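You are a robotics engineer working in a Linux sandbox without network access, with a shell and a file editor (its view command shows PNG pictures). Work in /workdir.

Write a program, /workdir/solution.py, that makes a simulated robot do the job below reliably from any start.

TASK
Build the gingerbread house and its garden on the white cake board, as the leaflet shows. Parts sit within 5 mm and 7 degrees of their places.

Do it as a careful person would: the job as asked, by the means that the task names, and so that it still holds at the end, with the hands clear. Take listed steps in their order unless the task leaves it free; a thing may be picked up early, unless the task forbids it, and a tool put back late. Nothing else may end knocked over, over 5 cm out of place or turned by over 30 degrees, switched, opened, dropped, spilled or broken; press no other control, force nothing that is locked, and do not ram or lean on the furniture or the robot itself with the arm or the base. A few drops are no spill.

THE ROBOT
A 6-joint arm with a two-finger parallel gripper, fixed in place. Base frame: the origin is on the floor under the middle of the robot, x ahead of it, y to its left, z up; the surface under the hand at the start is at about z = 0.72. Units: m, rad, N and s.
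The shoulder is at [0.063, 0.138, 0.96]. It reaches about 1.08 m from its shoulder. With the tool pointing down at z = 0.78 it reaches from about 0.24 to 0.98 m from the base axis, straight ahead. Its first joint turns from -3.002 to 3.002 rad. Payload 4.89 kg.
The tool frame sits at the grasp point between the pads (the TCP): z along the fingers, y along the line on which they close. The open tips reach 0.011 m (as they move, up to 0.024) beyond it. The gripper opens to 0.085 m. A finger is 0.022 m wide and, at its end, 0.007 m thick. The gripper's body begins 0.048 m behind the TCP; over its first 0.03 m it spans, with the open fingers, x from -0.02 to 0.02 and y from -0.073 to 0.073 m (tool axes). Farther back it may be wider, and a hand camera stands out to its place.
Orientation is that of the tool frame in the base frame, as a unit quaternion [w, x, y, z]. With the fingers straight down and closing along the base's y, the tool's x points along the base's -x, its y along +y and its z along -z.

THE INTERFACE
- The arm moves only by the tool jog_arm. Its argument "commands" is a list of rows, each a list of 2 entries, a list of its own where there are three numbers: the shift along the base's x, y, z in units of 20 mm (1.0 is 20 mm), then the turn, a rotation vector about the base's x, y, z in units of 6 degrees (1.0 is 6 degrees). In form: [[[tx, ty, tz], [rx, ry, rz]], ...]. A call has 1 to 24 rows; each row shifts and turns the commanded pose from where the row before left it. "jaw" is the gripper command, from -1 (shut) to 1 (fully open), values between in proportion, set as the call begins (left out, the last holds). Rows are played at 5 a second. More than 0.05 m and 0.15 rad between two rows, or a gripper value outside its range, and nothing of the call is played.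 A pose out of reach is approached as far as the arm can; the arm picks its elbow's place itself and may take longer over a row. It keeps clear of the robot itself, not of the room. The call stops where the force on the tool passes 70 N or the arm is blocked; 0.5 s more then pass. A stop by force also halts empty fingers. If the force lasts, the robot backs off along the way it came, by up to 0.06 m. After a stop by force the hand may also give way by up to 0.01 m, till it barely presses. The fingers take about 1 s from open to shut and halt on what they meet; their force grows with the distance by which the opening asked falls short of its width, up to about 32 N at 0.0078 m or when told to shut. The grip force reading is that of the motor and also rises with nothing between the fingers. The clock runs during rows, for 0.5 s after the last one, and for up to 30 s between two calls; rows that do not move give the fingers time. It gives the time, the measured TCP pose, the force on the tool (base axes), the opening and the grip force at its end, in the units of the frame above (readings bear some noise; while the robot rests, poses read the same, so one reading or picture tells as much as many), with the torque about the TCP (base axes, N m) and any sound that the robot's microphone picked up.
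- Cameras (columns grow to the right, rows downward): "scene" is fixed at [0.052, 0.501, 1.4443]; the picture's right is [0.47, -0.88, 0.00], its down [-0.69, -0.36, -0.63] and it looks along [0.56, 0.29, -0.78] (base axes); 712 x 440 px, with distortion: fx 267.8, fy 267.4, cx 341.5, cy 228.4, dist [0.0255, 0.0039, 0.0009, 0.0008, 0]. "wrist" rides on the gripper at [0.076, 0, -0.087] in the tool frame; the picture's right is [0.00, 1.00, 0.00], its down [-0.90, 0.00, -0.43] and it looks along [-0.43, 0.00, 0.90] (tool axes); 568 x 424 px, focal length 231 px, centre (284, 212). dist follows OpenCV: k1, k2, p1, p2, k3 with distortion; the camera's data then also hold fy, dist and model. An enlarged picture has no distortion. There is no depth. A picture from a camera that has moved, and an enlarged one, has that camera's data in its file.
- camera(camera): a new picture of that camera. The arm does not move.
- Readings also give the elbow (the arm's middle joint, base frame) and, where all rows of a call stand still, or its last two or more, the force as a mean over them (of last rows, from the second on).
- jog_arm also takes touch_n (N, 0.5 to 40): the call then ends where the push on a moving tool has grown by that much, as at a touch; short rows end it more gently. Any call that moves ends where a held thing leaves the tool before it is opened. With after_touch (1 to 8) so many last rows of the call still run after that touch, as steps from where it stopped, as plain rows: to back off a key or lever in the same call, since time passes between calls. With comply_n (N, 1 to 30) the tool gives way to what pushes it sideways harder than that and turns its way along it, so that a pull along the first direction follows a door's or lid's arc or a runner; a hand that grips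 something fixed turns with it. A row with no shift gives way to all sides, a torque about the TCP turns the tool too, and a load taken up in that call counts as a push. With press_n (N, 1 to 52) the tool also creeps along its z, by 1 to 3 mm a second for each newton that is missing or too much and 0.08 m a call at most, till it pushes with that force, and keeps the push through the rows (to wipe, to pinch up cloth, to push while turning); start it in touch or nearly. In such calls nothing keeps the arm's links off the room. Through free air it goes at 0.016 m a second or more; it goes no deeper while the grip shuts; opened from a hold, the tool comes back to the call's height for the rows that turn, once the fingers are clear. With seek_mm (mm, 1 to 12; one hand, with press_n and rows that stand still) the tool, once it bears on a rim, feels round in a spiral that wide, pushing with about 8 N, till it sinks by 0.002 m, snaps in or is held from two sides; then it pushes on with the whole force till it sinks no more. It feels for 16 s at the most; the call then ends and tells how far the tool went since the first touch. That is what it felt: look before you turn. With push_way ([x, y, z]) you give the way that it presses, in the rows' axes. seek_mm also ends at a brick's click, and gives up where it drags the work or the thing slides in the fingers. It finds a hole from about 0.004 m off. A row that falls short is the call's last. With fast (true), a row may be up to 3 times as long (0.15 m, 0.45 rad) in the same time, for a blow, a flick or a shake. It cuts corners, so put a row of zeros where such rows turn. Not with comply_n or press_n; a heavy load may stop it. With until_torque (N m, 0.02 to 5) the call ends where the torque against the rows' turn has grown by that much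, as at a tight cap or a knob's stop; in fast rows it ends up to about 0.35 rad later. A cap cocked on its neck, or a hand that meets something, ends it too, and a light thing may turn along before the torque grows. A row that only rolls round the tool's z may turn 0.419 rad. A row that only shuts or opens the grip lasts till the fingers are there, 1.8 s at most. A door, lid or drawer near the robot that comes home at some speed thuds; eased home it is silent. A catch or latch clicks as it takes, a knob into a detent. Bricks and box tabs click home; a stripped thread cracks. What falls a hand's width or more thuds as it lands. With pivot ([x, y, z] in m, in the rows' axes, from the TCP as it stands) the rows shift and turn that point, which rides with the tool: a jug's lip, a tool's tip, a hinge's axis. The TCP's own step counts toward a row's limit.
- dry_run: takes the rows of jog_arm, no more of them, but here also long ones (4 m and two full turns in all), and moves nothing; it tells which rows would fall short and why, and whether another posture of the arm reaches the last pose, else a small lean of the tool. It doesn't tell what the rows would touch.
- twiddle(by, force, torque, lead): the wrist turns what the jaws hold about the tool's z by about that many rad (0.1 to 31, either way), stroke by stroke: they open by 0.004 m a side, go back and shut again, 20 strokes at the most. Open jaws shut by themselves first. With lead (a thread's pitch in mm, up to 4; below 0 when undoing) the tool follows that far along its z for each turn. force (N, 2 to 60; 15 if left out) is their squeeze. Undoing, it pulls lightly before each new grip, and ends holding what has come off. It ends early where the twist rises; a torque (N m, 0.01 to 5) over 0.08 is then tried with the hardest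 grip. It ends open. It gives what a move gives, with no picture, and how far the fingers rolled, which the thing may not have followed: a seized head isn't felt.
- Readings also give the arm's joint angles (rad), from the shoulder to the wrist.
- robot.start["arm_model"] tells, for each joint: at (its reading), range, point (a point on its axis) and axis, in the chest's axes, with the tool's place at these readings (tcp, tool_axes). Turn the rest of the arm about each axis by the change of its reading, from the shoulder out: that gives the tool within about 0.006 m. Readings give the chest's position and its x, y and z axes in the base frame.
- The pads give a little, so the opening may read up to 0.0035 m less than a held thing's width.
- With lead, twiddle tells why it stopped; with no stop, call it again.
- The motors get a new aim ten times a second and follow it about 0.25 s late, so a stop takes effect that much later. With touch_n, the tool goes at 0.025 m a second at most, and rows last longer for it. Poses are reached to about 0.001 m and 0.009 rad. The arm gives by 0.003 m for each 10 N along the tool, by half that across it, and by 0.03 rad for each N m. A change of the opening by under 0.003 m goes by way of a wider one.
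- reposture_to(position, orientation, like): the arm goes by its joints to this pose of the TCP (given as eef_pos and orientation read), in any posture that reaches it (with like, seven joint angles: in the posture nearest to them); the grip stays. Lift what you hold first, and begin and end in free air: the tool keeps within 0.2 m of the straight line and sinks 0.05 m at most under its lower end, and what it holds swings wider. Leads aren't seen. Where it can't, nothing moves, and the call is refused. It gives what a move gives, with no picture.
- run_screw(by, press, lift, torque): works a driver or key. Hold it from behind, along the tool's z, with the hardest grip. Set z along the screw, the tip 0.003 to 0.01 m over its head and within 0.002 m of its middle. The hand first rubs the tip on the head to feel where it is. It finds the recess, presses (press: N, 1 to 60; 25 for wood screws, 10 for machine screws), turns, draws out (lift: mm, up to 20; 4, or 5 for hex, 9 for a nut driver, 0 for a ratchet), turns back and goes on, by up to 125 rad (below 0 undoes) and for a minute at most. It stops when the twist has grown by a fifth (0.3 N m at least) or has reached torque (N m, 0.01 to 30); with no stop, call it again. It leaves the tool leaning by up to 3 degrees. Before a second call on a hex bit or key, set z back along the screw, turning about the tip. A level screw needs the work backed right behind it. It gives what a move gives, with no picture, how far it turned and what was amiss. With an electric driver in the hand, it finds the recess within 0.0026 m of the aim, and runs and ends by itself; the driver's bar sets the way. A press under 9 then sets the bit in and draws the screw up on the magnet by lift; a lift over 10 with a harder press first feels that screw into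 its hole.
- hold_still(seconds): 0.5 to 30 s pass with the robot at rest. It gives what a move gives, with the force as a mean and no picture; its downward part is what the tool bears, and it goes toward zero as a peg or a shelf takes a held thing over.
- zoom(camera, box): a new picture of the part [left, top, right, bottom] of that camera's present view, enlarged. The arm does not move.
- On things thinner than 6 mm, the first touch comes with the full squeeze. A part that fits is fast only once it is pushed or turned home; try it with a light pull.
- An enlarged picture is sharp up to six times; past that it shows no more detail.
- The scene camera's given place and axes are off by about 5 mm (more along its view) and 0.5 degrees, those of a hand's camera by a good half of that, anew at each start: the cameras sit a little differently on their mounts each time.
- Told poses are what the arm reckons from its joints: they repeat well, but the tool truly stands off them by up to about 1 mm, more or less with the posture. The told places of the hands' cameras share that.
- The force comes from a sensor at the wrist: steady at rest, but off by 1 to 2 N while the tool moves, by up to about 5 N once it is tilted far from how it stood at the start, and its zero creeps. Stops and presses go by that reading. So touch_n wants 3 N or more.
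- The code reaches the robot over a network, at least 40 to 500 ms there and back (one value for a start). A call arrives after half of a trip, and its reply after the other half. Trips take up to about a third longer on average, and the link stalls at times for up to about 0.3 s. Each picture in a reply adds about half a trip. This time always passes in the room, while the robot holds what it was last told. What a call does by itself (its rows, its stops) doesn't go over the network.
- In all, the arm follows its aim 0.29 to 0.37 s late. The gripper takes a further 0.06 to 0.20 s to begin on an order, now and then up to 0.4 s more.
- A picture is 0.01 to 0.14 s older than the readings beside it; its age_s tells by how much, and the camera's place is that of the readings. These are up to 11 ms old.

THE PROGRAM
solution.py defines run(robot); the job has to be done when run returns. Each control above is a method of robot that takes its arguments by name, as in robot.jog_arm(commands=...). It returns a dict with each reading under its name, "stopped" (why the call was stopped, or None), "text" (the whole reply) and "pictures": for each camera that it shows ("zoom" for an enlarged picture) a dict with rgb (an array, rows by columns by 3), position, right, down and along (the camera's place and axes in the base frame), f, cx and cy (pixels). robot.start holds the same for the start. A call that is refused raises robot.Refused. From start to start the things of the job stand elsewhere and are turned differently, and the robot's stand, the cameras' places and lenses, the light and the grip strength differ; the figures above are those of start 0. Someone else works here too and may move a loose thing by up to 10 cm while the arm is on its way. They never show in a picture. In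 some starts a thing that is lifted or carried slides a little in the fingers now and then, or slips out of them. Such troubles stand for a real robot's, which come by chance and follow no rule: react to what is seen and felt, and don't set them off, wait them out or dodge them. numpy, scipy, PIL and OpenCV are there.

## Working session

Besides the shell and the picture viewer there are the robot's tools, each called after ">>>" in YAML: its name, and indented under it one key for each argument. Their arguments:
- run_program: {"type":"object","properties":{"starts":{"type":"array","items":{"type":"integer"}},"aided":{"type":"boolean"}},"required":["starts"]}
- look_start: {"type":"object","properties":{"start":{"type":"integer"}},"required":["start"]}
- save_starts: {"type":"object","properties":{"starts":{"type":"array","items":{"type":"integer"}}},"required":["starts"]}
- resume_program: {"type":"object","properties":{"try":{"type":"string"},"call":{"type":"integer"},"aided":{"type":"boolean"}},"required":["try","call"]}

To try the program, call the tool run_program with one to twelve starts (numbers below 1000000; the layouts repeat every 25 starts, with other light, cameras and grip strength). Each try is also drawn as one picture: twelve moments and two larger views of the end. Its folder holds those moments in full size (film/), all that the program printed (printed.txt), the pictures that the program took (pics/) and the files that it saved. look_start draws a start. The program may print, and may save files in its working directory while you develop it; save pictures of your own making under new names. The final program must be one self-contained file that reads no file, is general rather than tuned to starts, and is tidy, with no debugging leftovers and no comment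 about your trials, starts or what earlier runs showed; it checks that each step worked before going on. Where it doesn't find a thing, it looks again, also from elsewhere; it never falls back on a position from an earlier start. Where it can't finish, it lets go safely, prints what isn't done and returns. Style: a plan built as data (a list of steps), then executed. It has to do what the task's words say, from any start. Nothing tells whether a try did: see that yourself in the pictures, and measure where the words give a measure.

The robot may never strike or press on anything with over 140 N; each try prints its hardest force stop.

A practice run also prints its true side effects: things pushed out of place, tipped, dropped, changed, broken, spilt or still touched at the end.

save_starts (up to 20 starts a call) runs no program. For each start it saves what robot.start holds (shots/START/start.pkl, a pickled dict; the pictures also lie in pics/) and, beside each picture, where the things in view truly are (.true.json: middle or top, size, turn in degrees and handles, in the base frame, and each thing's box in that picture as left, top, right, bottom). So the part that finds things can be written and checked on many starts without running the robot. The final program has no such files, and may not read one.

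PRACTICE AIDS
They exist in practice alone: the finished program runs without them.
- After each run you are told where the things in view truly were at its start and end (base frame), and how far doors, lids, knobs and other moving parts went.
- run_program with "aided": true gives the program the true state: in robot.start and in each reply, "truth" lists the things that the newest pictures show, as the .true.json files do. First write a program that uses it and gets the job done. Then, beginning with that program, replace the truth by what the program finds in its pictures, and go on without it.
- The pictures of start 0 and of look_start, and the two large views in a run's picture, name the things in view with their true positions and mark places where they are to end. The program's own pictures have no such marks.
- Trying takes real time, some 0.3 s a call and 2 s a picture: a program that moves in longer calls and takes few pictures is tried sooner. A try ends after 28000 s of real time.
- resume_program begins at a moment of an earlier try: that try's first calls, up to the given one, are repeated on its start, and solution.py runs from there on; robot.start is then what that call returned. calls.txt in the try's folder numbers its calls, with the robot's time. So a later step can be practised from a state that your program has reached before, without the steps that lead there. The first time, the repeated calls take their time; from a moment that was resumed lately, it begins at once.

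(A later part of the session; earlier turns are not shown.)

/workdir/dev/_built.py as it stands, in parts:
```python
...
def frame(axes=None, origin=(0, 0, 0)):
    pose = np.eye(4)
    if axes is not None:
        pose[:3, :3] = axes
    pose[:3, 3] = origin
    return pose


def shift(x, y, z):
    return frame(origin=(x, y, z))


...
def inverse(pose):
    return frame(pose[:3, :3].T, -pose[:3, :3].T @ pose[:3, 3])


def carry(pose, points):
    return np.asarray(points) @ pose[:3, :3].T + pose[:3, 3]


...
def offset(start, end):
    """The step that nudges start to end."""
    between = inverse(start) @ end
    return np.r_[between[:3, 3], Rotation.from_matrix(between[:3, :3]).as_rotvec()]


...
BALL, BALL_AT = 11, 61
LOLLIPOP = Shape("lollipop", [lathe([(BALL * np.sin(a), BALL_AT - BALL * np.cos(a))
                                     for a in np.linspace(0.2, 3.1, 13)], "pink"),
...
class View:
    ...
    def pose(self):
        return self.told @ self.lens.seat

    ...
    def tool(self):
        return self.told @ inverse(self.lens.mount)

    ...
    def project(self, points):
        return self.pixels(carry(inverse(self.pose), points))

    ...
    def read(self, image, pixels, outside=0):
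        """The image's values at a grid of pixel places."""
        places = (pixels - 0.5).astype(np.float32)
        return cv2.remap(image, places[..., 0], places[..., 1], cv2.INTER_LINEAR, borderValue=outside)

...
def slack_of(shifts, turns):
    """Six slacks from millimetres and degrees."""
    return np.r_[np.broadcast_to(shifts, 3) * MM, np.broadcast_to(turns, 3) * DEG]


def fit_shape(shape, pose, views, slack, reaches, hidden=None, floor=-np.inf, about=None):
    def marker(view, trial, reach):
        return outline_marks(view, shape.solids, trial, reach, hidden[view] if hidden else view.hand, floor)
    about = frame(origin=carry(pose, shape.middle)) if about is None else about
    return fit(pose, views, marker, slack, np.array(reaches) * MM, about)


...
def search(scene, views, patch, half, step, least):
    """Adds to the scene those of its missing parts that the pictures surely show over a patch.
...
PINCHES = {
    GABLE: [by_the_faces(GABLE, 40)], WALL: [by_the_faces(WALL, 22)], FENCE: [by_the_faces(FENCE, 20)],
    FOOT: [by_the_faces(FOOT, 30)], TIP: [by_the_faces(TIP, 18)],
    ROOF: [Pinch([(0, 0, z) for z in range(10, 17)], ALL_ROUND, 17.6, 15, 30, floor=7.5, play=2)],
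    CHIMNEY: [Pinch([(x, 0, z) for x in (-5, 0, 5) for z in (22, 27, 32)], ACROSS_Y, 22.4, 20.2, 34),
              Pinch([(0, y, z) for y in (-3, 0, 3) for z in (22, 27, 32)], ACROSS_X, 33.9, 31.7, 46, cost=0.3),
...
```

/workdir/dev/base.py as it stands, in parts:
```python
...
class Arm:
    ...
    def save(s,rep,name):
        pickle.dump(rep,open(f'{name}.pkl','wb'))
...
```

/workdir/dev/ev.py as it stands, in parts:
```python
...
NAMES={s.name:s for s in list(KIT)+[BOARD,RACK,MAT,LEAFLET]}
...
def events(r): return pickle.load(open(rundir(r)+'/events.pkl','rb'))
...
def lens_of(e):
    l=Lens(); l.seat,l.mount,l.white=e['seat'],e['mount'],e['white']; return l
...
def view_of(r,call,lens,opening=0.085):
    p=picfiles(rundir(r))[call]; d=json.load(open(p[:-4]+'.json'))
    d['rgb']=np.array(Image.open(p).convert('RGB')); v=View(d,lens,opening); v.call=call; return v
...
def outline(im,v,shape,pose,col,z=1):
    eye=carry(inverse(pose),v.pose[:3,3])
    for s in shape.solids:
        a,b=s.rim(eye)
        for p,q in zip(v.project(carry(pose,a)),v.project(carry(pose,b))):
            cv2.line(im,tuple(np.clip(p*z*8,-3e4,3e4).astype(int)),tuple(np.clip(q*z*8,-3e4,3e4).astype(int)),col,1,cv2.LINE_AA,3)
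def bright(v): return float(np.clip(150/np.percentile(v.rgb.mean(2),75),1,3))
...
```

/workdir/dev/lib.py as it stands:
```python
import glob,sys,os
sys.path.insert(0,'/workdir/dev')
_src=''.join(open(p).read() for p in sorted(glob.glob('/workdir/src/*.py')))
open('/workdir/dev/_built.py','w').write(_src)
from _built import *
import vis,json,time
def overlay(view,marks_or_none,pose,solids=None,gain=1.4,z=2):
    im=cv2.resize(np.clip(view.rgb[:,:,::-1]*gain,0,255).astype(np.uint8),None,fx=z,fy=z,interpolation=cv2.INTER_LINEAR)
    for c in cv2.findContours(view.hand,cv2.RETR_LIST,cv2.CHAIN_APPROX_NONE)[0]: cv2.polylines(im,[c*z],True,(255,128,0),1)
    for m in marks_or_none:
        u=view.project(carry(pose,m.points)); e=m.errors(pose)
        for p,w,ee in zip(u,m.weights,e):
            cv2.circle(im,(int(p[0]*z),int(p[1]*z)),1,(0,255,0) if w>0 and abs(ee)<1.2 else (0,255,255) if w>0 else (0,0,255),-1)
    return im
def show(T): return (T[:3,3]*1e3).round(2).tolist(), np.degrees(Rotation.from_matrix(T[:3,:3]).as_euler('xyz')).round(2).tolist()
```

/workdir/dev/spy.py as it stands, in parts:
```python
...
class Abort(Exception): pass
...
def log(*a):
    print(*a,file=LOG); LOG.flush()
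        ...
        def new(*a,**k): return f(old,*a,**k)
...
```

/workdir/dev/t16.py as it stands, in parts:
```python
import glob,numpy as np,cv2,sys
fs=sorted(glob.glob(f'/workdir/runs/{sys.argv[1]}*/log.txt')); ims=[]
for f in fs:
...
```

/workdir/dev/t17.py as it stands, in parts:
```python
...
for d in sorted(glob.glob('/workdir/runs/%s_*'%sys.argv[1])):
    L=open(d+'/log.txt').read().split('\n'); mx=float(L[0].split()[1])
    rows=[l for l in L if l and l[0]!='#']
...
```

```bash
cd /workdir/dev; cat > st.py <<'E'
"""st.py RUNPREFIX [filter]: one line per attempt"""
import sys,glob,re
flt=sys.argv[2] if len(sys.argv)>2 else ''
for d in sorted(glob.glob(f'/workdir/runs/{sys.argv[1]}*')):
    txt=open(d+'/log.txt').read()
    for blk in txt.split('\nSTEP ')[1:]:
        L=blk.split('\n'); name=re.match(r'(.*) c\d+',L[0]).group(1)
        if not re.search(flt,name): continue
        out=[]
        for l in L[1:]:
            m=re.search(r'lean (\d+)>(\d+)',l)
            if m: out.append('%s>%s%s'%(*m.groups(),'P' if 'PARK' in l else ''))
            m=re.search(r'load c(\d+) share (\S+) n \d+ grip pt \[(.*?)\] turn\(tool\) \[(.*?)\]',l)
            if m and len([o for o in out if o.startswith('L')])<1: out.append('L%s(%s|%s)'%(m.group(1),' '.join('%.1f'%float(x) for x in m.group(3).split(',')),m.group(4).replace(',','')))
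            m=re.search(r"follow (\d+) \{'touch_n': 3\}.*?(stopped in row (\d+)|$)",l)
            if m: out.append('d%s/%s'%(m.group(3),m.group(1)))
            if 'seek_mm' in l: out.append('SEEK')
            m=re.search(r'release.* off \[(.*?)\]',l)
            if m: out.append('z%.1f'%float(m.group(1).split(',')[2]))
            m=re.search(r'CHECK .* (True|False) (\S+) mm (\S+) deg',l)
            if m: out.append('%s %s/%s'%(m.group(1)[0],m.group(2),m.group(3)))
            if 'TROUBLE' in l: out.append('TR:'+l.split('Trouble',1)[-1][:25])
        print(d[-3:],name.replace('lollipop','lol').replace('right','R').replace('left','L'),*out)
E
python3 st.py 023 'gable|wall|foot|lolli' | grep -v 'no part for'
```

```text
550 back gable 0>0 L53(-0.7 -0.1 -0.2|0.1 -0.2 0.3) d8/16 SEEK z-1.1 T 0.8/0.2
550 front gable 0>0 L77(-0.8 0.2 -0.9|0.2 -0.4 0.0) d10/15 SEEK z-5.4 T 0.8/0.3
550 L wall 6>0 TR: the fingers met somethin
550 L wall 6>0 TR: the fingers met somethin
550 L wall 6>0 TR: the fingers met somethin
550 L wall 6>0 L130(-0.3 -0.0 -0.9|-0.3 0.8 0.2) d16/41 z0.5 T 0.9/0.9
550 R wall 1>0 L153(-0.8 0.0 0.7|-0.0 0.4 0.1) d16/41 z1.1 T 0.8/0.5
550 L lol 41>40 L240(0.4 -0.1 0.7|0.6 -1.0 -0.6) d7/14 SEEK z5.1 F 0.1/0.1
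550 L lol 41>40 L269(0.9 -0.0 1.1|0.6 -0.6 -0.5) d7/14 SEEK z5.8 F 0.0/0.0
551 back gable 0>0 L61(0.6 0.4 -0.4|0.1 -0.1 0.2) d16/16 z0.3 T 0.5/0.2
551 front gable 0>0 L84(1.3 0.3 -0.6|0.1 -0.8 0.1) d16/16 z0.1 T 0.6/0.2
551 L wall 1>0 L106(0.8 0.2 0.2|0.1 1.5 0.2) d15/41 z1.5 T 0.8/1.0
551 R wall 1>0 L129(0.3 0.2 -0.4|-0.0 1.5 0.2) d16/42 z1.2 T 0.9/0.5
551 L lol 32>30 L213(-0.0 0.2 0.1|-0.3 0.2 0.2) d14/14 z-0.0 T 0.7/0.3
552 back gable 0>0 L122(-0.8 -0.2 1.8|-0.0 1.5 -0.1) d13/15 SEEK z0.9 T 0.8/0.4
552 front gable 1>0 L145(-1.2 -0.3 -0.1|-0.0 -0.3 -0.0) d8/15 SEEK z-3.5 T 0.9/0.5
552 L wall 1>0 L168(-0.9 -0.2 -0.4|-0.2 -0.1 -0.1) d11/41 SEEK z-4.1 T 2.0/0.6
552 R wall 0>0 L192(-0.5 -0.3 1.3|-0.1 0.2 -0.1) d8/42 SEEK z0.7 T 0.7/0.3
552 L lol 32>40 L280(1.1 -0.1 1.0|0.4 -1.5 -0.4) d14/15 z1.1 T 3.5/1.0
552 R lol 21>60 L303(1.2 0.1 -0.5|-1.5 3.2 2.7) d6/15 SEEK z4.2 F 0.2/0.2
552 R lol 43>20 L330(-0.9 -0.1 0.5|-0.0 2.9 -0.1) d9/15 SEEK z-36.3 F 0.3/0.3
552 R lol 37>40 TR: the fingers met somethin
552 R lol 37>40 L371(1.2 -0.3 0.7|1.2 0.8 -0.9) d14/14 z-0.1 T 2.6/2.6
552 L tree foot 0>0 L393(-0.7 -0.2 -0.4|0.1 -0.9 -0.1) d14/14 z0.9 T 0.6/0.5
552 R tree foot 0>0 L416(-0.3 -0.2 0.2|0.0 -1.6 -0.1) d15/15 z-0.4 T 0.8/0.5
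553 back gable 2>0 L57(0.9 0.3 -0.7|0.2 0.4 -0.1) d15/15 z0.1 T 0.7/0.2
553 front gable 10>10 L80(1.0 0.2 -0.6|0.1 0.3 -0.1) d15/16 z0.6 T 0.6/0.5
553 L wall 1>0 L102(0.2 0.2 -0.0|0.1 1.0 0.0) d16/41 z1.4 T 0.5/1.0
553 R wall 1>0 L125(0.1 0.1 0.3|-0.0 0.7 0.1) d17/41 z0.6 T 1.0/0.8
553 L lol 30>40 L210(0.0 0.0 0.0|0.0 0.0 0.0) d9/15 SEEK z-2.5 F 0.1/0.1
553 L lol 14>8P L240(0.0 0.0 0.0|0.0 0.0 0.0) d4/6 z7.7
553 L lol TR: its part was not where i
553 L lol 41>40 L270(-0.3 0.4 0.1|-4.1 -1.8 3.4) d15/15 z0.1 T 0.2/0.2
553 R lol 10>18P L292(1.3 0.2 -0.4|0.1 -2.2 0.6) d7/7 z5.7
553 R lol 43>40 L311(-0.5 0.1 0.2|-0.3 -0.9 0.2) d14/14 z-0.1 T 3.0/2.6
553 L tree foot 0>0 L333(0.5 0.2 0.3|-0.0 -0.2 0.1) d14/15 z0.3 T 1.1/0.3
553 R tree foot 0>0 L356(0.6 0.1 -0.1|0.1 1.2 0.0) d15/15 z-0.7 T 0.5/0.5
554 back gable 0>0 L77(-0.9 0.7 -0.5|-0.2 -0.2 0.6) d8/16 SEEK z-1.6 T 0.9/0.2
554 front gable 10>10 L101(-1.2 0.6 -0.7|-0.0 3.6 0.7) d12/15 SEEK z0.3 T 3.5/4.7
554 L wall 1>0 L126(-0.2 0.8 -0.6|-0.0 0.6 0.6) d17/41 z0.3 T 0.8/0.8
554 R wall 1>0 L149(-0.1 0.8 0.1|0.1 0.4 0.5) d17/41 z0.8 T 1.2/0.5
558 back gable 1>0 L49(0.4 -0.4 -0.4|0.1 -0.2 -0.2) d14/15 z0.7 T 0.8/0.1
558 front gable 20>20 L72(-0.1 -0.3 0.1|-0.3 -0.4 -0.2) d13/15 SEEK z0.5 T 0.7/0.5
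558 L wall 1>0 L95(0.6 -0.3 -0.3|0.0 1.1 -0.2) d9/41 SEEK z-0.1 T 1.0/0.5
558 R wall 1>0 L119(-0.6 -0.3 -0.4|-0.1 -0.1 -0.3) d7/41 SEEK d15/41 SEEK z1.2 T 1.0/5.3
559 back gable 1>0 L49(-0.1 -0.1 -0.3|-0.0 -0.5 0.0) d7/15 SEEK z0.3 T 0.7/0.3
559 front gable 1>0 L73(-0.5 -0.1 0.0|0.1 -0.9 0.0) d7/15 SEEK z6.0 T 1.2/5.2
559 L wall 1>0 L100(-0.6 -0.2 0.2|-0.1 0.4 0.0) d15/41 z1.6 T 0.6/1.2
559 R wall 1>0 L123(-0.6 -0.2 0.5|0.0 0.8 0.1) d8/41 SEEK z-0.1 T 0.8/0.7
562 back gable 0>0 L78(0.1 -0.2 0.1|0.2 -0.5 -0.2) d15/15 z0.1 T 0.7/0.4
562 front gable 0>0 L100(0.6 -0.1 -0.1|0.2 -0.2 -0.2) d14/15 z0.1 T 2.7/1.5
562 L wall 1>0 L122(-0.2 -0.1 0.8|0.2 1.0 -0.1) d16/41 z0.9 T 0.8/0.8
562 R wall 1>0 L145(0.2 -0.3 0.1|0.0 1.4 0.2) d9/41 SEEK z-5.5 T 0.7/0.5
562 L lol 19>18P L241(1.2 0.0 0.6|0.0 -0.8 -0.3) d6/7 z7.9
562 L lol 40>40 L260(-0.3 -0.0 -0.3|0.1 1.1 -0.1) d14/14 z0.0 T 0.4/0.1
562 R lol 5>2P L283(0.2 -0.2 -0.3|-0.0 -0.3 0.3) d7/7 z6.4
562 R lol 42>40 L302(0.6 -0.1 0.5|-0.1 -0.4 0.1) d14/14 z0.0 T 0.4/0.3
562 L tree foot 0>0 L324(-0.1 -0.1 0.2|0.1 -0.2 -0.1) d14/15 z0.3 T 0.5/0.4
562 R tree foot 0>0 L346(-0.1 -0.1 -0.2|0.0 1.1 -0.1) d15/15 z0.2 T 1.1/0.7
```

```bash
cd /workdir/dev; python3 ev.py 553 210 240 270; cp ../pics/m.png ../pics/a.png; python3 ev.py 552 303 330 371; cat > vs.py <<'E'
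from PIL import Image
import sys
ims=[Image.open('/workdir/pics/%s.png'%n) for n in sys.argv[2:]]
c=Image.new('RGB',(max(i.width for i in ims),sum(i.height for i in ims))); y=0
for i in ims: c.paste(i,(0,y)); y+=i.height
k=float(sys.argv[1]); c.resize((int(c.width*k),int(c.height*k)),Image.LANCZOS).save('/workdir/pics/m.png')
E
python3 vs.py 0.8 a m; ls ../runs/023_start554/film | head -20; awk '/STEP left lollipop/{f=1} f' ../runs/023_start553/log.txt | cut -c1-150 | head -40
```

```text
00_0s.png
01_27s.png
02_75s.png
03_105s.png
04_134s.png
05_187s.png
06_257s.png
07_325s.png
08_406s.png
09_505s.png
10_663s.png
11_801s.png
STEP left lollipop c197 t353 real 451
   refit c199 lollipop merit 0.83 fill 1.00 n 93/107 moved [-0.4, -0.76, 0.19] [3.8, 1.6, -2.1]
   plan cpu 1.0 from [745.0, 218.0, 741.0] up 0.34 lean 30>40 cost 1.36 hold [12.7, -0.0, 76.1] [180.0, 40.0, -0.0] 
      c201 t361 follow 1 {'jaw': 32.0} z 835.7 F [-0.2, -0.6, -1.0] open 32.0 sq 0.0 
   refit c203 lollipop merit 0.53 fill 1.00 n 80/144 moved [0.16, 0.44, 0.08] [-0.1, 0.1, 1.9]
      c205 t368 follow 7 {'touch_n': 5} z 758.2 F [-0.2, -1.0, -0.1] open 32.0 sq 0.0 
      c206 t370 follow 1 {'jaw': 19.0} z 758.2 F [0.1, -0.6, -0.1] open 21.6 sq 5.3 
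   load c210 share 0.30 n 24 grip pt [0.0, 0.0, 0.0] turn(tool) [0.0, 0.0, 0.0] foot(world) [0.0, 0.0, 0.0]
   board c210 share 1.00 n 12 [0.4, 0.15, 0.03] [0.0, 0.0, -0.1] True
      c212 t382 follow 5 {'touch_n': 4} z 818.5 F [-0.4, -1.5, -1.9] open 21.6 sq 5.6 
   load c213 share 0.17 n 18 grip pt [0.0, 0.0, 0.0] turn(tool) [0.0, 0.0, 0.0] foot(world) [0.0, 0.0, 0.0]
   board c213 share 1.00 n 9 [0.12, 0.12, 0.03] [0.0, 0.0, -0.0] True
      c215 t386 follow 15 {'touch_n': 3} z 811.0 F [-0.7, -1.4, -2.1] open 21.6 sq 5.1 stopped in row 9: the force on the tool changed by as much as w
      c216 t398 follow 3 {'press_n': 4, 'seek_mm': 2, 'push_way': [0, 0, -1]} z 798.3 F [-0.5, -0.1, 1.3] open 20.8 sq 3.1 stopped in row 3: it sank a
   release: on board [-112.6, 76.9, -15.5] [-0.1, -0.1, -88.7] off [0.92, 1.78, -2.52] [-0.0, 0.1, -0.0]
      c217 t399 follow 1 {'jaw': 32.0} z 798.4 F [-0.5, -1.2, -2.0] open 32.0 sq 0.0 
   refit c221 lollipop merit 0.00 fill 0.00 n 2/53 moved [-0.05, 0.01, 0.0] [0.0, 0.1, -0.0]
   board c221 share 0.00 n 0 [0.0, 0.0, 0.0] [-0.0, -0.0, 0.0] True
   search_round c225 [511.0, 663.0, 786.0] 0.13 found [('lollipop', [549.0, 668.0, 749.0])] leads 0
   CHECK left lollipop False 0.1 mm 0.1 deg [-112.1, 74.9, -13.0] [-0.1, -0.1, -88.7]
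STEP left lollipop c225 t409 real 526
   refit c227 lollipop merit 0.35 fill 1.00 n 31/79 moved [-0.26, 0.09, -0.03] [-1.9, -0.1, 1.6]
   refit c229 lollipop merit 0.59 fill 1.00 n 33/50 moved [0.07, 0.08, 0.04] [1.4, 0.5, 0.2]
   plan cpu 2.0 from [549.0, 668.0, 749.0] up -0.25 lean 14>8 cost 2.38 hold [19.0, -0.0, 61.0] [-180.0, 90.0, 0.0] PARK
      c231 t421 follow 1 {'jaw': 32.0} z 849.8 F [0.1, -0.3, -0.5] open 32.0 sq 0.1 
   refit c233 lollipop merit 0.28 fill 1.00 n 27/84 moved [-0.08, -0.28, -0.01] [0.0, 0.0, 0.3]
      c235 t426 follow 8 {'touch_n': 5} z 767.7 F [1.2, -0.2, -0.7] open 32.0 sq 0.0 
      c236 t427 follow 1 {'jaw': 19.0} z 767.7 F [1.0, -0.0, -0.4] open 22.0 sq 6.2 
      !! heard: thud
   load c240 share 0.18 n 18 grip pt [0.0, 0.0, 0.0] turn(tool) [0.0, 0.0, 0.0] foot(world) [0.0, 0.0, 0.0]
      c242 t441 follow 5 {'touch_n': 4} z 762.6 F [0.6, -0.2, -0.2] open 22.0 sq 6.7 
      c243 t442 follow 6 {'touch_n': 3} z 760.0 F [0.7, 0.2, 0.5] open 22.0 sq 6.7 stopped in row 4: the force on the tool changed by as much as was a
   release: on board [209.8, -59.3, -5.4] [0.9, -81.6, 179.2] off [132.97, -322.35, 7.66] [57.5, 57.9, -0.0]
      c244 t444 follow 1 {'jaw': 32.0} z 760.0 F [0.5, 0.2, -0.2] open 32.4 sq 0.0 
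STEP left lollipop c245 t445 real 571
   refit c248 lollipop merit 0.26 fill 1.00 n 35/119 moved [-2.18, 1.26, -0.06] [1.8, 1.4, -2.5]
   refit c250 lollipop merit 0.29 fill 1.00 n 32/97 moved [-1.38, 1.2, 0.04] [-0.0, 0.0, 0.0]
   refit c252 lollipop merit 0.33 fill 1.00 n 44/121 moved [-2.58, 2.04, 0.1] [-0.3, -0.9, -2.3]
   search_round c256 [687.0, 298.0, 741.0] 0.13 found [('lollipop', [686.0, 300.0, 740.0])] leads 0
   TROUBLE Trouble its part was not where it had been
```

View /workdir/pics/m.png

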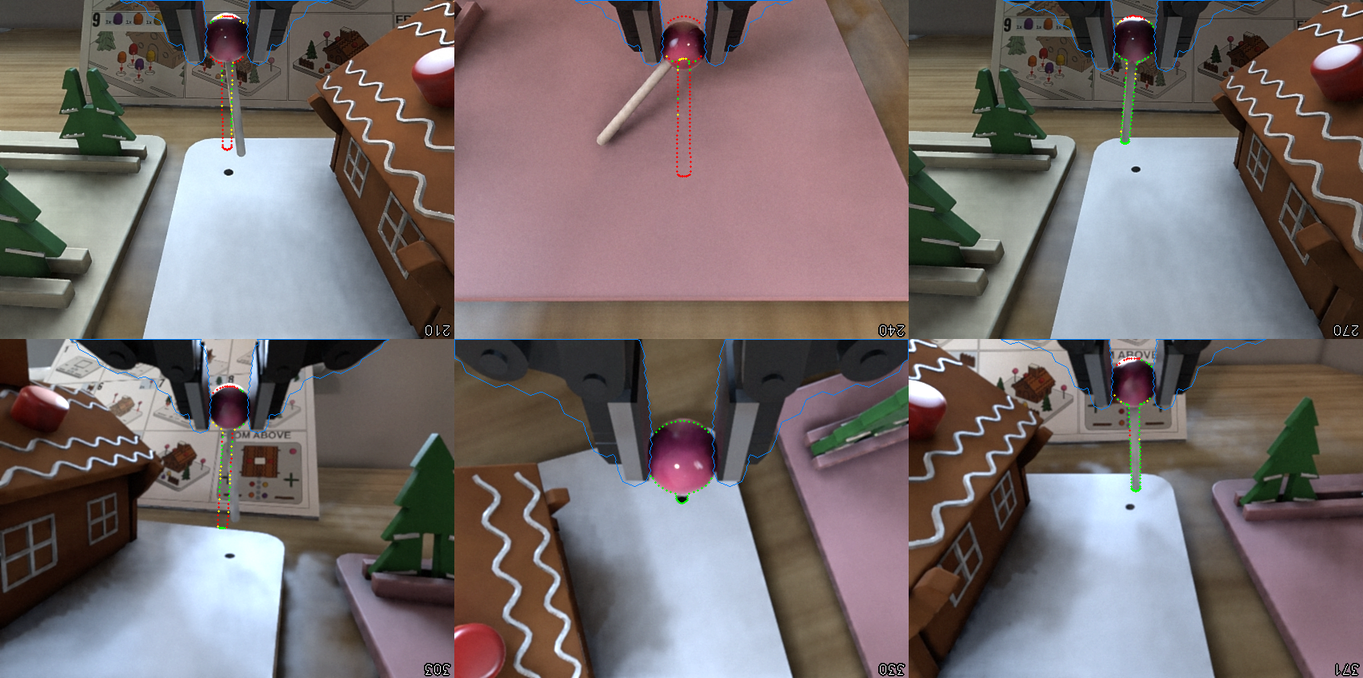

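```bash
cd /workdir/dev; python3 st.py 023 'tip|chimney|roof' | cut -c1-170; for s in 553 562; do echo == $s; awk '/STEP left tree tip/{f=1} f' ../runs/023_start$s/log.txt | cut -c1-160 | head -19; done
```

```text
550 L roof 20>20 L177(0.3 -0.1 0.1|-0.1 -0.1 -0.1) d6/7 z0.3 T 0.6/0.5
550 R roof 20>20 L198(0.3 -0.0 1.0|-0.1 -0.3 0.0) d6/6 z0.0 T 0.8/0.2
550 chimney 1>0 L218(0.6 0.0 0.5|-0.0 -0.2 0.0) d5/6 z1.0 T 1.5/0.8
551 L roof 20>20 L152(0.1 0.2 0.3|-0.0 0.3 0.1) d6/6 z0.6 T 0.7/0.1
551 R roof 17>20 L172(0.1 0.2 -1.2|-0.4 1.0 -1.1) d7/7 z0.0 T 0.4/0.2
551 chimney 11>10 L192(-0.1 0.1 0.6|0.0 0.4 -0.0) d5/6 z1.0 T 1.1/1.1
552 L roof 20>20 L217(0.6 -0.2 0.1|0.3 0.1 0.1) d6/7 z0.7 T 1.0/0.2
552 R roof 17>20 L238(0.5 -0.0 -0.2|0.1 -0.4 -0.0) d6/6 z-0.2 T 0.9/0.2
552 chimney 1>0 L259(0.7 0.2 -0.0|-0.0 -0.5 0.0) d4/6 z1.7 T 1.4/1.7
552 L tree tip 0>0 L438(1.1 -0.2 0.9|-0.1 0.4 -0.0) d3/41 SEEK TR: the cake board was not w d13/13 z-10.5
552 L tree tip 0>0 L467(0.2 -0.2 -0.2|-0.4 1.0 -0.0) TR: the cake board was not w d14/14 z-10.5
552 L tree tip 0>0 L488(0.3 -0.2 0.1|-0.2 1.1 -0.0) TR: the cake board was not w d7/13 d7/13 d7/13 d6/13
552 L tree tip 8>0 L524(1.2 -0.2 0.9|0.1 0.3 -0.1) TR: the cake board was not w d5/12 d10/12 z-6.6
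552 L tree tip 8>0 L552(1.4 -0.4 0.6|0.5 0.8 -0.2) TR: the cake board was not w d3/10 d4/10 d4/11 d4/11
552 L tree tip TR: no part for it can be fo L578(0.0 -0.1 0.0|-0.0 0.0 0.0) d4/11 d4/11 d3/10 d3/10
552 L tree tip TR: no part for it can be fo L600(0.1 0.0 -0.1|0.1 -0.0 -0.0) d3/11 d4/10 d3/10 d3/11
553 L roof 20>20 L149(0.1 0.3 0.3|-0.2 0.2 -0.0) d7/7 z-0.1 T 1.2/0.2
553 R roof 40>0 L169(-0.2 0.2 -0.7|0.2 0.1 0.1) d7/7 z0.4 T 0.6/0.4
553 chimney 11>10 L189(-0.2 -0.0 1.0|0.0 0.2 -0.0) d5/6 z1.3 T 1.1/1.0
553 L tree tip 0>0 L378(0.0 0.2 -0.1|-0.3 2.2 0.1) d20/41 SEEK d21/40 SEEK d3/40 SEEK TR: the cake board was not w dNone/14 z-14.2
553 L tree tip 1>0 TR: its part was not under t
553 L tree tip 1>0 TR: its part was not under t
553 L tree tip 1>0 TR: its part was not under t
553 L tree tip 1>0 TR: its part was not under t
553 L tree tip 1>0 TR: its part was not under t
553 L tree tip 1>0 TR: its part was not under t
554 L roof 20>20 L173(-0.6 0.7 0.6|-0.4 0.2 -0.1) TR: its part would not go in d7/7 z-77.5
554 L roof 20>20 L211(-0.4 0.7 0.2|0.1 0.1 0.1) TR: its part would not go in d7/7 z-77.4
554 L roof 20>20 L249(-0.9 0.7 0.2|-0.1 -0.0 0.2) d3/7 TR: its part would not go in d8/8 z-77.5
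554 L roof 20>20 L288(0.1 0.7 0.6|-0.2 -0.1 -0.1) d3/7 d4/7 TR: its part would not go in d7/7 z-75.8
554 L roof 20>20 L328(0.2 0.7 0.2|0.0 0.1 -0.1) TR: the cake board was not w d7/7 z-74.6
554 L roof 20>20 L363(-0.1 0.7 0.4|0.1 -0.2 -0.1) TR: the cake board was not w d7/7 z-71.9
554 L roof 20>20 L390(-0.3 0.6 -0.2|0.1 -0.2 0.1) TR: the cake board was not w d7/7 z-71.9
558 L roof 20>20 L154(0.4 -0.3 0.1|0.2 0.2 0.1) d6/7 z0.9 T 0.9/0.5
558 R roof 20>20 TR: its part was not under t
558 R roof TR: its part was not where i
558 R roof 20>20 L191(0.8 -0.1 0.0|0.5 0.0 -0.1) d4/7 d4/7 d4/6 z3.0 T 2.0/2.0
558 chimney 22>70 L223(-0.4 -0.2 -0.1|-0.0 -0.4 -0.1) TR: its part would not go in d7/7 z-92.6
558 chimney 20>70 L263(0.0 0.0 0.0|0.0 0.0 0.0) TR: its part would not go in d7/7 z-93.3
558 chimney 21>70 L303(0.0 0.0 0.0|0.0 0.0 0.0) TR: its part would not go in d6/6 z-92.8
558 chimney 19>70 L343(0.0 -0.1 0.2|0.0 -0.3 -0.1) TR: its part would not go in d7/7 z-92.3
558 chimney 20>70 L383(0.0 0.0 0.0|0.0 0.0 0.0) TR: its part would not go in d5/5 z-92.3
558 chimney 28>60 L423(-1.3 -0.1 -1.0|0.0 -0.3 -0.1) TR: its part would not go in d7/7 z-92.7
558 chimney 29>60 L463(0.4 -0.2 0.5|0.0 -0.0 -0.1) TR: its part would not go in d6/6 z-92.6
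559 L roof 20>20 L147(-0.1 -0.1 0.0|0.1 -0.3 -0.0) d4/8 d2/7 TR: its part would not go in d5/6 z-75.9
559 L roof 20>20 L186(-0.1 -0.1 0.4|0.1 -0.1 0.1) d3/7 TR: its part would not go in d5/6 z-76.0
559 L roof 20>20 L224(-0.2 -0.1 0.3|0.0 -0.0 0.1) d3/7 TR: its part would not go in d5/6 z-76.1
559 L roof 20>20 L262(-0.1 -0.1 0.3|0.1 -0.0 0.1) d3/7 d3/7 TR: its part would not go in d6/7 z-76.2
559 L roof 20>20 L301(0.9 -0.1 -0.1|0.2 -0.2 -0.0) d3/7 d3/6 d3/7 TR: the cake board was not w d7/7 z-75.8
559 L roof 20>20 L338(0.9 -0.1 0.3|0.2 -0.4 0.0) TR: the cake board was not w d6/7 z-75.9
559 L roof 20>20 L359(0.2 -0.1 0.0|0.2 0.1 -0.2) TR: the cake board was not w d7/7 z-75.9
562 L roof 20>21 TR: the fingers met somethin
562 L roof 20>21 L179(1.6 -0.0 -0.2|0.3 0.4 0.1) d7/7 z-0.4 T 1.3/0.6
562 R roof 20>20 L199(0.3 -0.1 -0.0|0.3 0.1 0.2) d6/6 z0.2 T 0.6/3.7
562 chimney 10>10 L220(0.6 0.2 0.0|-0.1 -0.1 0.1) d4/6 z2.1 T 2.2/1.3
562 L tree tip 0>0 L369(0.8 -0.0 0.4|-0.2 1.0 0.0) d24/41 SEEK TR: the cake board was not w d12/12 z-12.5
562 L tree tip 1>0 L400(0.4 -0.1 -0.1|-0.1 0.6 0.0) TR: the cake board was not w d13/13 z-13.0
562 L tree tip 1>0 L423(0.6 -0.0 -0.1|-0.3 0.4 0.1) TR: the cake board was not w d9/15 d12/14 d13/15 d12/14 z-9.8
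562 L tree tip 0>0 L461(0.6 -0.1 0.2|0.1 0.2 -0.0) TR: the cake board was not w d13/13 z-9.7
562 L tree tip 0>0 L484(0.7 -0.1 0.4|-0.1 -0.6 0.0) TR: the cake board was not w d10/12 z-7.2
562 L tree tip 0>0 L507(0.5 -0.0 0.6|-0.2 0.8 0.1) TR: the cake board was not w d11/11 z-8.3
562 L tree tip 0>0 L530(0.4 -0.0 0.3|-0.3 0.5 0.1) TR: the cake board was not w d12/12 z-8.6
== 553
STEP left tree tip c366 t656 real 827
   refit c368 tree tip merit 0.94 fill 1.00 n 76/77 moved [0.66, 0.26, -0.05] [-0.1, 0.1, 0.4]
   plan cpu 0.4 from [742.0, 446.0, 765.0] up 1.00 lean 0>0 cost 0.18 hold [-0.0, 0.0, 81.9] [180.0, 0.0, 0.0] 
      c370 t662 follow 1 {'jaw': 12.0} z 862.0 F [0.1, 0.1, -0.6] open 12.0 sq 0.1 
   refit c372 tree tip merit 0.98 fill 1.00 n 176/176 moved [-0.38, -0.37, 0.05] [0.5, 0.3, 0.0]
      c374 t669 follow 8 {'touch_n': 5} z 809.9 F [0.1, 0.3, -0.1] open 12.0 sq 0.0 
      c375 t670 follow 1 {'jaw': 4.5} z 809.9 F [0.3, 0.4, 0.1] open 6.0 sq 4.9 
   load c378 share 0.89 n 68 grip pt [0.04, 0.25, -0.05] turn(tool) [-0.3, 2.2, 0.1] foot(world) [-2.21, -1.36, 0.09]
   board c378 share 1.00 n 109 [0.13, 0.08, -0.08] [0.0, -0.0, 0.0] True
      c380 t681 follow 5 {'touch_n': 4} z 875.1 F [0.5, 0.3, 0.1] open 6.0 sq 5.1 
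   load c381 share 0.81 n 85 grip pt [-0.06, -0.04, 0.01] turn(tool) [-0.1, 0.1, 0.0] foot(world) [-0.04, 0.02, -0.0]
   board c381 share 1.00 n 20 [0.24, 0.13, 0.02] [-0.0, 0.0, -0.0] True
      c383 t686 follow 41 {'touch_n': 3} z 848.9 F [0.4, -0.2, 0.4] open 6.0 sq 5.3 stopped in row 20: the force on the tool changed by as much as was asked; th
      c384 t704 follow 3 {'press_n': 4, 'seek_mm': 2, 'push_way': [0, 0, -1]} z 846.9 F [0.7, 0.2, 3.5] open 6.0 sq 5.5 
   load c386 share 0.81 n 62 grip pt [0.29, -0.02, 0.24] turn(tool) [0.0, 3.0, -0.0] foot(world) [-2.55, -2.65, -0.18]
   board c386 share 0.65 n 74 [-0.43, 0.81, -0.02] [-0.0, -0.0, 0.3] True
      c388 t709 follow 5 {'touch_n': 4} z 874.7 F [0.8, -0.3, -0.2] open 6.0 sq 5.6 
   load c389 share 0.75 n 77 grip pt [0.06, 0.01, 0.07] turn(tool) [-0.0, 0.0, 0.0] foot(world) [-0.07, -0.05, -0.08]
   board c389 share 0.29 n 7 [0.0, 0.0, 0.0] [0.0, 0.0, -0.0] True
== 562
STEP left tree tip c356 t674 real 876
   refit c358 tree tip merit 0.91 fill 1.00 n 70/73 moved [0.83, 0.3, -0.16] [0.2, 0.0, 0.5]
   plan cpu 0.5 from [672.0, 374.0, 766.0] up 1.00 lean 0>0 cost 0.23 hold [-0.0, 0.0, 81.9] [180.0, 0.0, 180.0] 
      c360 t681 follow 1 {'jaw': 12.0} z 862.7 F [-0.7, 0.8, -1.0] open 12.0 sq 0.2 
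   refit c362 tree tip merit 0.95 fill 1.00 n 170/175 moved [-0.27, -0.27, 0.11] [0.5, 0.3, 0.2]
      c364 t688 follow 8 {'touch_n': 5} z 811.0 F [-0.1, 1.4, 0.0] open 12.0 sq 0.0 
      c365 t689 follow 1 {'jaw': 4.5} z 811.0 F [0.0, 1.2, -0.2] open 6.0 sq 4.8 
   load c369 share 0.90 n 70 grip pt [0.76, -0.04, 0.41] turn(tool) [-0.2, 1.0, 0.0] foot(world) [0.73, -1.77, -0.41]
   board c369 share 0.98 n 100 [-0.44, -0.4, 0.1] [-0.0, -0.0, 0.1] True
      c371 t702 follow 5 {'touch_n': 4} z 878.7 F [-0.1, 0.8, 0.2] open 6.0 sq 4.7 
   load c372 share 0.82 n 89 grip pt [-0.02, -0.06, -0.04] turn(tool) [-0.0, 0.1, 0.0] foot(world) [0.08, -0.1, 0.04]
   board c372 share 0.73 n 11 [-0.02, -0.32, -0.02] [0.0, -0.0, -0.0] True
      c374 t708 follow 41 {'touch_n': 3} z 845.0 F [-0.1, 0.9, 0.2] open 6.0 sq 4.5 stopped in row 24: the force on the tool changed by as much as was asked; th
      c375 t726 follow 3 {'press_n': 4, 'seek_mm': 2, 'push_way': [0, 0, -1]} z 842.6 F [-0.2, 0.8, 3.2] open 6.0 sq 4.6 
   load c377 share 0.90 n 79 grip pt [0.98, -0.22, 0.37] turn(tool) [0.5, 0.8, -0.1] foot(world) [1.54, -1.32, -0.37]
   board c377 share 0.06 n 6 [0.0, 0.0, 0.0] [0.0, 0.0, 0.0] False
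   TROUBLE Trouble the cake board was not where it had been
   load c381 share 0.83 n 67 grip pt [1.08, -0.03, 0.33] turn(tool) [0.2, 0.9, 0.0] foot(world) [-1.74, 1.29, -0.33]
      c383 t740 follow 5 {'touch_n': 4} z 825.2 F [-0.7, 1.1, -0.1] open 6.0 sq 4.2 
```

```bash
cd /workdir/dev; cat lib.py | head -20; cat > t20.py <<'E'
from ev import *
import re
for d in sorted(glob.glob('/workdir/runs/023_*')):
    E=events(d); log=open(d+'/log.txt').read()
    idx=[i for i,e in enumerate(E) if e['kind']=='attempt']+[len(E)]
    for a,b in zip(idx,idx[1:]):
        L=[e for e in E[a:b] if e['kind']=='load']
        if len(L)<2 or not NAMES[L[0]['name']].flat: continue
        sh=NAMES[L[0]['name']]; pinch=PINCHES[sh][0]
        c1,c2=L[0]['views'][0][0],L[1]['views'][0][0]
        if c2-c1>4: continue
        m=re.search(r"c%d t\d+ follow (\d+) \{'touch_n': 3\} z (\S+).*?row (\d+)"%(c2+2),log)
        if not m: continue
        seek=bool(re.search(r"c%d t\d+ follow 3 \{'press"%(c2+3),log))
        v1=view_of(d,c1,lens_of(L[0]),L[0]['views'][0][1]); v2=view_of(d,c2,lens_of(L[1]),L[1]['views'][0][1])
        inhand=inverse(v1.tool)@L[0]['prior']; pose=v2.tool@inhand
        about=frame(v2.tool[:3,:3],carry(pose,pinch.spots.mean(0)))
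        f=fit_shape(sh,pose,[v2],slack_of((2,1,0.2),(0.5,0.03,0.7)),(4,2,1,0.4),{v2:v2.hand},about=about)
        o=offset(L[1]['fitted'],f.pose)
        sgn=np.sign((inverse(v2.tool)@pose)[0,0])
        print(d[-3:],E[a]['step'].ljust(16),'MISS' if seek else 'hit ','%s/%s'%(m.group(3),m.group(1)),'tight-loose (tool x) %.2f y %.2f'%(sgn*o[0]*1e3,o[1]*1e3),'share %.2f'%f.share,'dx %.2f'%((inverse(about)@f.pose@shift(*pinch.spots.mean(0)))[0,3]*1e3))
E
python3 t20.py | sort -k3,3 -s | awk '{print}' | sort -t' ' -k1,1 -s | cut -c1-110
```

```text
import glob,sys,os
sys.path.insert(0,'/workdir/dev')
_src=''.join(open(p).read() for p in sorted(glob.glob('/workdir/src/*.py')))
open('/workdir/dev/_built.py','w').write(_src)
from _built import *
import vis,json,time
def overlay(view,marks_or_none,pose,solids=None,gain=1.4,z=2):
    im=cv2.resize(np.clip(view.rgb[:,:,::-1]*gain,0,255).astype(np.uint8),None,fx=z,fy=z,interpolation=cv2.INTER_LINEAR)
    for c in cv2.findContours(view.hand,cv2.RETR_LIST,cv2.CHAIN_APPROX_NONE)[0]: cv2.polylines(im,[c*z],True,(255,128,0),1)
    for m in marks_or_none:
        u=view.project(carry(pose,m.points)); e=m.errors(pose)
        for p,w,ee in zip(u,m.weights,e):
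            cv2.circle(im,(int(p[0]*z),int(p[1]*z)),1,(0,255,0) if w>0 and abs(ee)<1.2 else (0,255,255) if w>0 else (0,0,255),-1)
    return im
def show(T): return (T[:3,3]*1e3).round(2).tolist(), np.degrees(Rotation.from_matrix(T[:3,:3]).as_euler('xyz')).round(2).tolist()
550 back gable       MISS 8/16 tight-loose (tool x) 0.04 y -0.14 share 0.99 dx -0.77
550 front gable      MISS 10/15 tight-loose (tool x) 0.25 y -0.17 share 0.93 dx -0.94
551 back gable       hit  16/16 tight-loose (tool x) -0.06 y -0.22 share 0.99 dx 0.55
551 front gable      hit  16/16 tight-loose (tool x) 0.78 y -0.08 share 0.96 dx 1.07
552 back gable       MISS 13/15 tight-loose (tool x) -1.51 y 0.25 share 0.97 dx -0.49
552 front gable      MISS 8/15 tight-loose (tool x) 0.39 y 0.02 share 0.97 dx -1.28
552 left tree foot   hit  14/14 tight-loose (tool x) 0.34 y -0.01 share 0.81 dx -1.07
552 right tree foot  hit  15/15 tight-loose (tool x) 0.95 y -0.00 share 0.87 dx -0.78
552 left tree tip    MISS 3/41 tight-loose (tool x) 0.17 y -0.02 share 0.85 dx 1.59
553 back gable       hit  15/15 tight-loose (tool x) -0.57 y -0.10 share 0.88 dx 0.94
553 front gable      hit  15/16 tight-loose (tool x) -0.54 y -0.14 share 0.98 dx 1.01
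553 left tree foot   hit  14/15 tight-loose (tool x) 0.19 y 0.05 share 0.97 dx 0.73
553 right tree foot  hit  15/15 tight-loose (tool x) -0.66 y 0.01 share 0.81 dx 0.76
553 left tree tip    MISS 20/41 tight-loose (tool x) -2.97 y -0.00 share 0.83 dx -0.43
554 back gable       MISS 8/16 tight-loose (tool x) 0.01 y 0.11 share 1.00 dx -0.91
554 front gable      MISS 12/15 tight-loose (tool x) -3.50 y 0.28 share 0.94 dx 0.97
558 back gable       hit  14/15 tight-loose (tool x) 0.41 y -0.07 share 0.98 dx 0.34
558 front gable      MISS 13/15 tight-loose (tool x) 0.39 y 0.17 share 0.92 dx -0.33
558 right wall       MISS 7/41 tight-loose (tool x) -0.10 y 0.04 share 0.96 dx -0.81
559 back gable       MISS 7/15 tight-loose (tool x) 0.37 y -0.00 share 1.00 dx -0.26
559 front gable      MISS 7/15 tight-loose (tool x) 0.84 y -0.01 share 0.98 dx -0.67
562 back gable       hit  15/15 tight-loose (tool x) 0.25 y -0.06 share 1.00 dx 0.07
562 front gable      hit  14/15 tight-loose (tool x) 0.08 y -0.14 share 0.98 dx 0.50
562 left tree foot   hit  14/15 tight-loose (tool x) 0.20 y -0.05 share 0.80 dx 0.07
562 right tree foot  hit  15/15 tight-loose (tool x) -0.63 y 0.02 share 0.91 dx -0.19
562 left tree tip    MISS 24/41 tight-loose (tool x) -1.26 y -0.03 share 0.86 dx 0.76
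```

```bash
cd /workdir/dev; cat > pr.py <<'E'
"""pr.py RUN:call ... : crops with the prior (magenta) and fitted (cyan) outlines"""
from ev import *
ims=[]
for a in sys.argv[1:]:
    r,c=a.split(':'); c=int(c); E=events(r); e=[e for e in E if any(k==c for k,_ in e.get('views',[])) and 'name' in e][0]
    v=view_of(r,c,lens_of(e),dict(e['views'])[c]); sh=NAMES[e['name']]; z=2
    im=cv2.resize(np.clip(v.rgb[:,:,::-1]*bright(v),0,255).astype(np.uint8),None,fx=z,fy=z,interpolation=cv2.INTER_CUBIC); raw=im.copy()
    outline(im,v,sh,e['prior'],(255,0,255),z); outline(im,v,sh,e['fitted'],(255,255,0),z)
    u=v.project(carry(e['prior'],sh.corners))*z; u=u[(u>0).all(1)&(u<v.size*z).all(1)]
    x=int(np.clip(u[:,0].mean(),70,im.shape[1]-70)); y=int(np.clip(u[:,1].min()-60,0,im.shape[0]-420))
    ims.append(np.hstack([k[y:y+420,x-70:x+70][::-1,::-1] for k in (raw,im)]))
    ims[-1]=np.ascontiguousarray(ims[-1]); cv2.putText(ims[-1],a,(4,16),0,0.55,(255,255,255),1)
cv2.imwrite('/workdir/pics/m.png',np.hstack(ims))
E
python3 pr.py 554:101 553:378 552:122 562:369 552:192
```

```text
(no output)
```

View /workdir/pics/m.png

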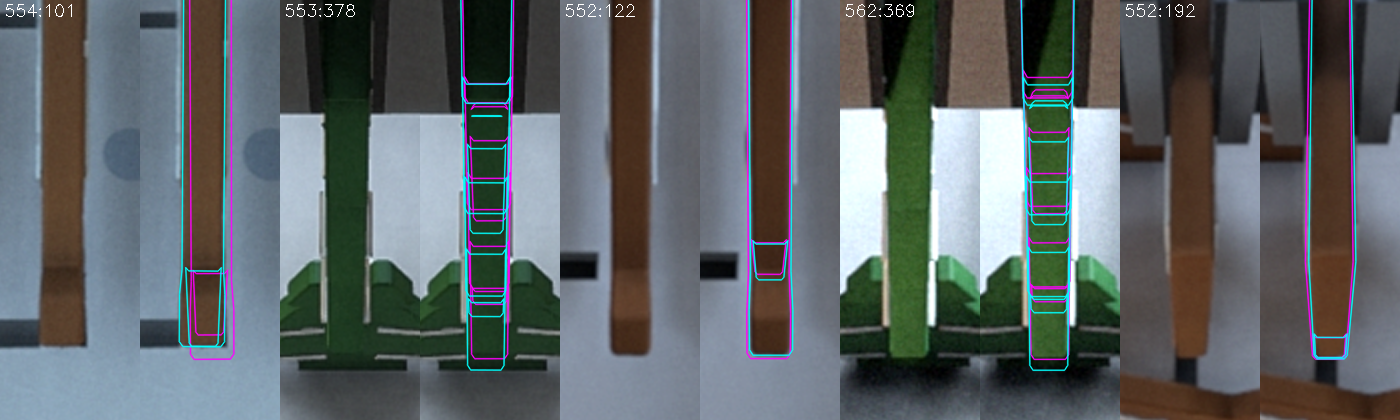

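```bash
cd /workdir/runs; awk '/STEP left wall/{f=1} f' 023_start550/log.txt | cut -c1-170 | head -26 | grep -v "jaw': 12"; echo; awk '/STEP left roof/{f=1} f' 023_start562/log.txt | cut -c1-170 | head -14| grep -v "jaw': 30"; echo;  awk '/STEP chimney/{f=1} f' 023_start558/log.txt | cut -c1-150 | head -16
```

```text
STEP left wall c88 t199 real 287
   refit c90 wall merit 0.78 fill 1.00 n 72/87 moved [-0.43, -0.6, -0.28] [4.5, -3.9, 0.2]
   plan cpu 0.6 from [256.0, 579.0, 758.0] up 0.99 lean 6>0 cost 0.30 hold [-0.0, 0.0, 62.9] [180.0, 0.0, 180.0] 
   refit c94 wall merit 0.50 fill 1.00 n 73/139 moved [-0.73, -0.79, -0.02] [0.1, -0.1, 0.3]
      c96 t212 follow 9 {'touch_n': 5} z 812.2 F [0.7, 0.9, 0.5] open 12.0 sq 0.2 stopped in row 6: the force on the tool changed by as much as was asked; the commanded p
   TROUBLE Trouble the fingers met something
STEP left wall c97 t213 real 303
   refit c100 wall merit 0.78 fill 1.00 n 71/86 moved [0.63, 1.12, -0.09] [0.1, 0.1, -0.1]
   plan cpu 0.6 from [256.0, 579.0, 757.0] up 0.99 lean 6>0 cost 0.31 hold [-0.0, 0.0, 62.9] [180.0, 0.0, 180.0] 
   refit c104 wall merit 0.48 fill 1.00 n 70/137 moved [-0.86, -0.91, -0.02] [0.4, -0.4, -0.5]
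      c106 t229 follow 9 {'touch_n': 5} z 812.2 F [1.0, 0.8, 1.3] open 12.0 sq 0.0 stopped in row 5: the force on the tool changed by as much as was asked; the commanded 
   TROUBLE Trouble the fingers met something
STEP left wall c107 t231 real 322
   refit c110 wall merit 0.79 fill 1.00 n 72/86 moved [1.18, 0.77, -0.09] [-0.5, 0.4, 0.4]
   plan cpu 0.6 from [256.0, 579.0, 757.0] up 0.99 lean 6>0 cost 0.30 hold [-0.0, 0.0, 62.9] [180.0, 0.0, 180.0] 
   refit c114 wall merit 0.45 fill 1.00 n 64/135 moved [-0.92, -1.13, -0.02] [0.0, 0.0, 0.3]
      c116 t246 follow 9 {'touch_n': 5} z 812.5 F [0.8, 0.6, 1.3] open 12.0 sq 0.4 stopped in row 5: the force on the tool changed by as much as was asked; the commanded 
   TROUBLE Trouble the fingers met something
STEP left wall c117 t247 real 339
   refit c120 wall merit 0.80 fill 1.00 n 72/85 moved [0.87, 1.36, -0.0] [-0.2, 0.1, -0.4]
   plan cpu 0.6 from [256.0, 579.0, 757.0] up 1.00 lean 6>0 cost 0.30 hold [-0.0, 0.0, 62.9] [180.0, 0.0, 180.0] 
   refit c124 wall merit 0.25 fill 1.00 n 37/131 moved [0.45, 0.94, 0.02] [-0.2, 0.3, -1.1]

STEP left roof c157 t303 real 417
   refit c159 roof merit 0.93 fill 1.00 n 176/185 moved [0.68, 0.55, -0.98] [0.4, -0.5, -0.2]
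   plan cpu 2.3 from [634.0, 277.0, 731.0] up 1.00 lean 20>21 cost 0.85 hold [-0.2, 0.1, 34.3] [180.0, -20.0, 165.0] 
   refit c163 roof merit 0.83 fill 1.00 n 207/245 moved [-0.61, -0.13, 0.28] [0.0, 0.3, 0.2]
      c165 t320 follow 7 {'touch_n': 5} z 760.7 F [-0.5, 0.9, 0.4] open 29.9 sq 0.2 stopped in row 7: the force on the tool changed by as much as was asked; the commanded
   TROUBLE Trouble the fingers met something
STEP left roof c166 t321 real 440
   refit c169 roof merit 0.92 fill 1.00 n 175/185 moved [1.05, -0.21, -0.51] [0.1, -0.4, -0.1]
   plan cpu 2.3 from [635.0, 277.0, 731.0] up 1.00 lean 20>21 cost 0.84 hold [-0.2, 0.1, 34.3] [180.0, -20.0, 165.0] 
   refit c173 roof merit 0.80 fill 1.00 n 198/242 moved [-1.11, -0.11, 0.72] [-0.1, 0.3, 0.0]
      c175 t340 follow 7 {'touch_n': 5} z 761.7 F [-0.7, 1.2, 0.1] open 29.9 sq 0.0 
      c176 t342 follow 1 {'jaw': 15.0} z 761.7 F [-0.6, 1.3, 0.4] open 17.7 sq 4.5 

STEP chimney c209 t460 real 602
   refit c211 chimney merit 0.60 fill 1.00 n 100/159 moved [1.28, 1.47, 0.11] [1.4, -0.7, 0.2]
   plan cpu 10.0 from [860.0, 428.0, 730.0] up -0.03 lean 22>70 cost 3.60 hold [0.0, 16.6, 29.9] [180.0, 70.0, 90.0] 
      c213 t478 follow 1 {'jaw': 46.0} z 822.5 F [-0.5, 0.0, 0.2] open 46.4 sq 0.0 
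   refit c216 chimney merit 0.60 fill 1.00 n 148/240 moved [-0.13, 0.22, 0.08] [-0.4, 0.1, -0.2]
      c218 t490 follow 9 {'touch_n': 5} z 746.8 F [-1.0, 0.3, -0.4] open 46.4 sq 0.1 
      c219 t492 follow 1 {'jaw': 31.7} z 746.9 F [-0.8, 0.1, -0.1] open 33.9 sq 6.6 
   load c223 share 0.46 n 19 grip pt [-0.43, -0.17, -0.15] turn(tool) [-0.0, -0.4, -0.1] foot(world) [0.29, -0.03, 0.45]
   board c223 share 0.00 n 0 [0.0, 0.0, 0.0] [-0.0, 0.0, 0.0] True
      c225 t506 follow 5 {'touch_n': 4} z 863.8 F [-2.8, 0.2, -1.2] open 33.9 sq 6.5 stopped in row 5: the force on the tool changed by as much as was
   load c227 share 0.26 n 11 grip pt [0.0, 0.0, 0.0] turn(tool) [0.0, 0.0, 0.0] foot(world) [0.0, 0.0, 0.0]
   board c227 share 0.00 n 0 [0.0, 0.0, 0.0] [-0.0, 0.0, 0.0] True
      c229 t510 follow 5 {'touch_n': 4} z 863.5 F [-2.1, -0.2, -0.9] open 33.9 sq 6.8 stopped in row 5: the force on the tool changed by as much as wa
   load c231 share 0.32 n 13 grip pt [0.0, 0.0, 0.0] turn(tool) [0.0, 0.0, 0.0] foot(world) [0.0, 0.0, 0.0]
   board c231 share 0.00 n 0 [0.0, 0.0, 0.0] [-0.0, 0.0, 0.0] True
      c233 t515 follow 5 {'touch_n': 4} z 863.5 F [-1.9, -0.1, -1.4] open 33.9 sq 6.8 stopped in row 5: the force on the tool changed by as much as wa
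```

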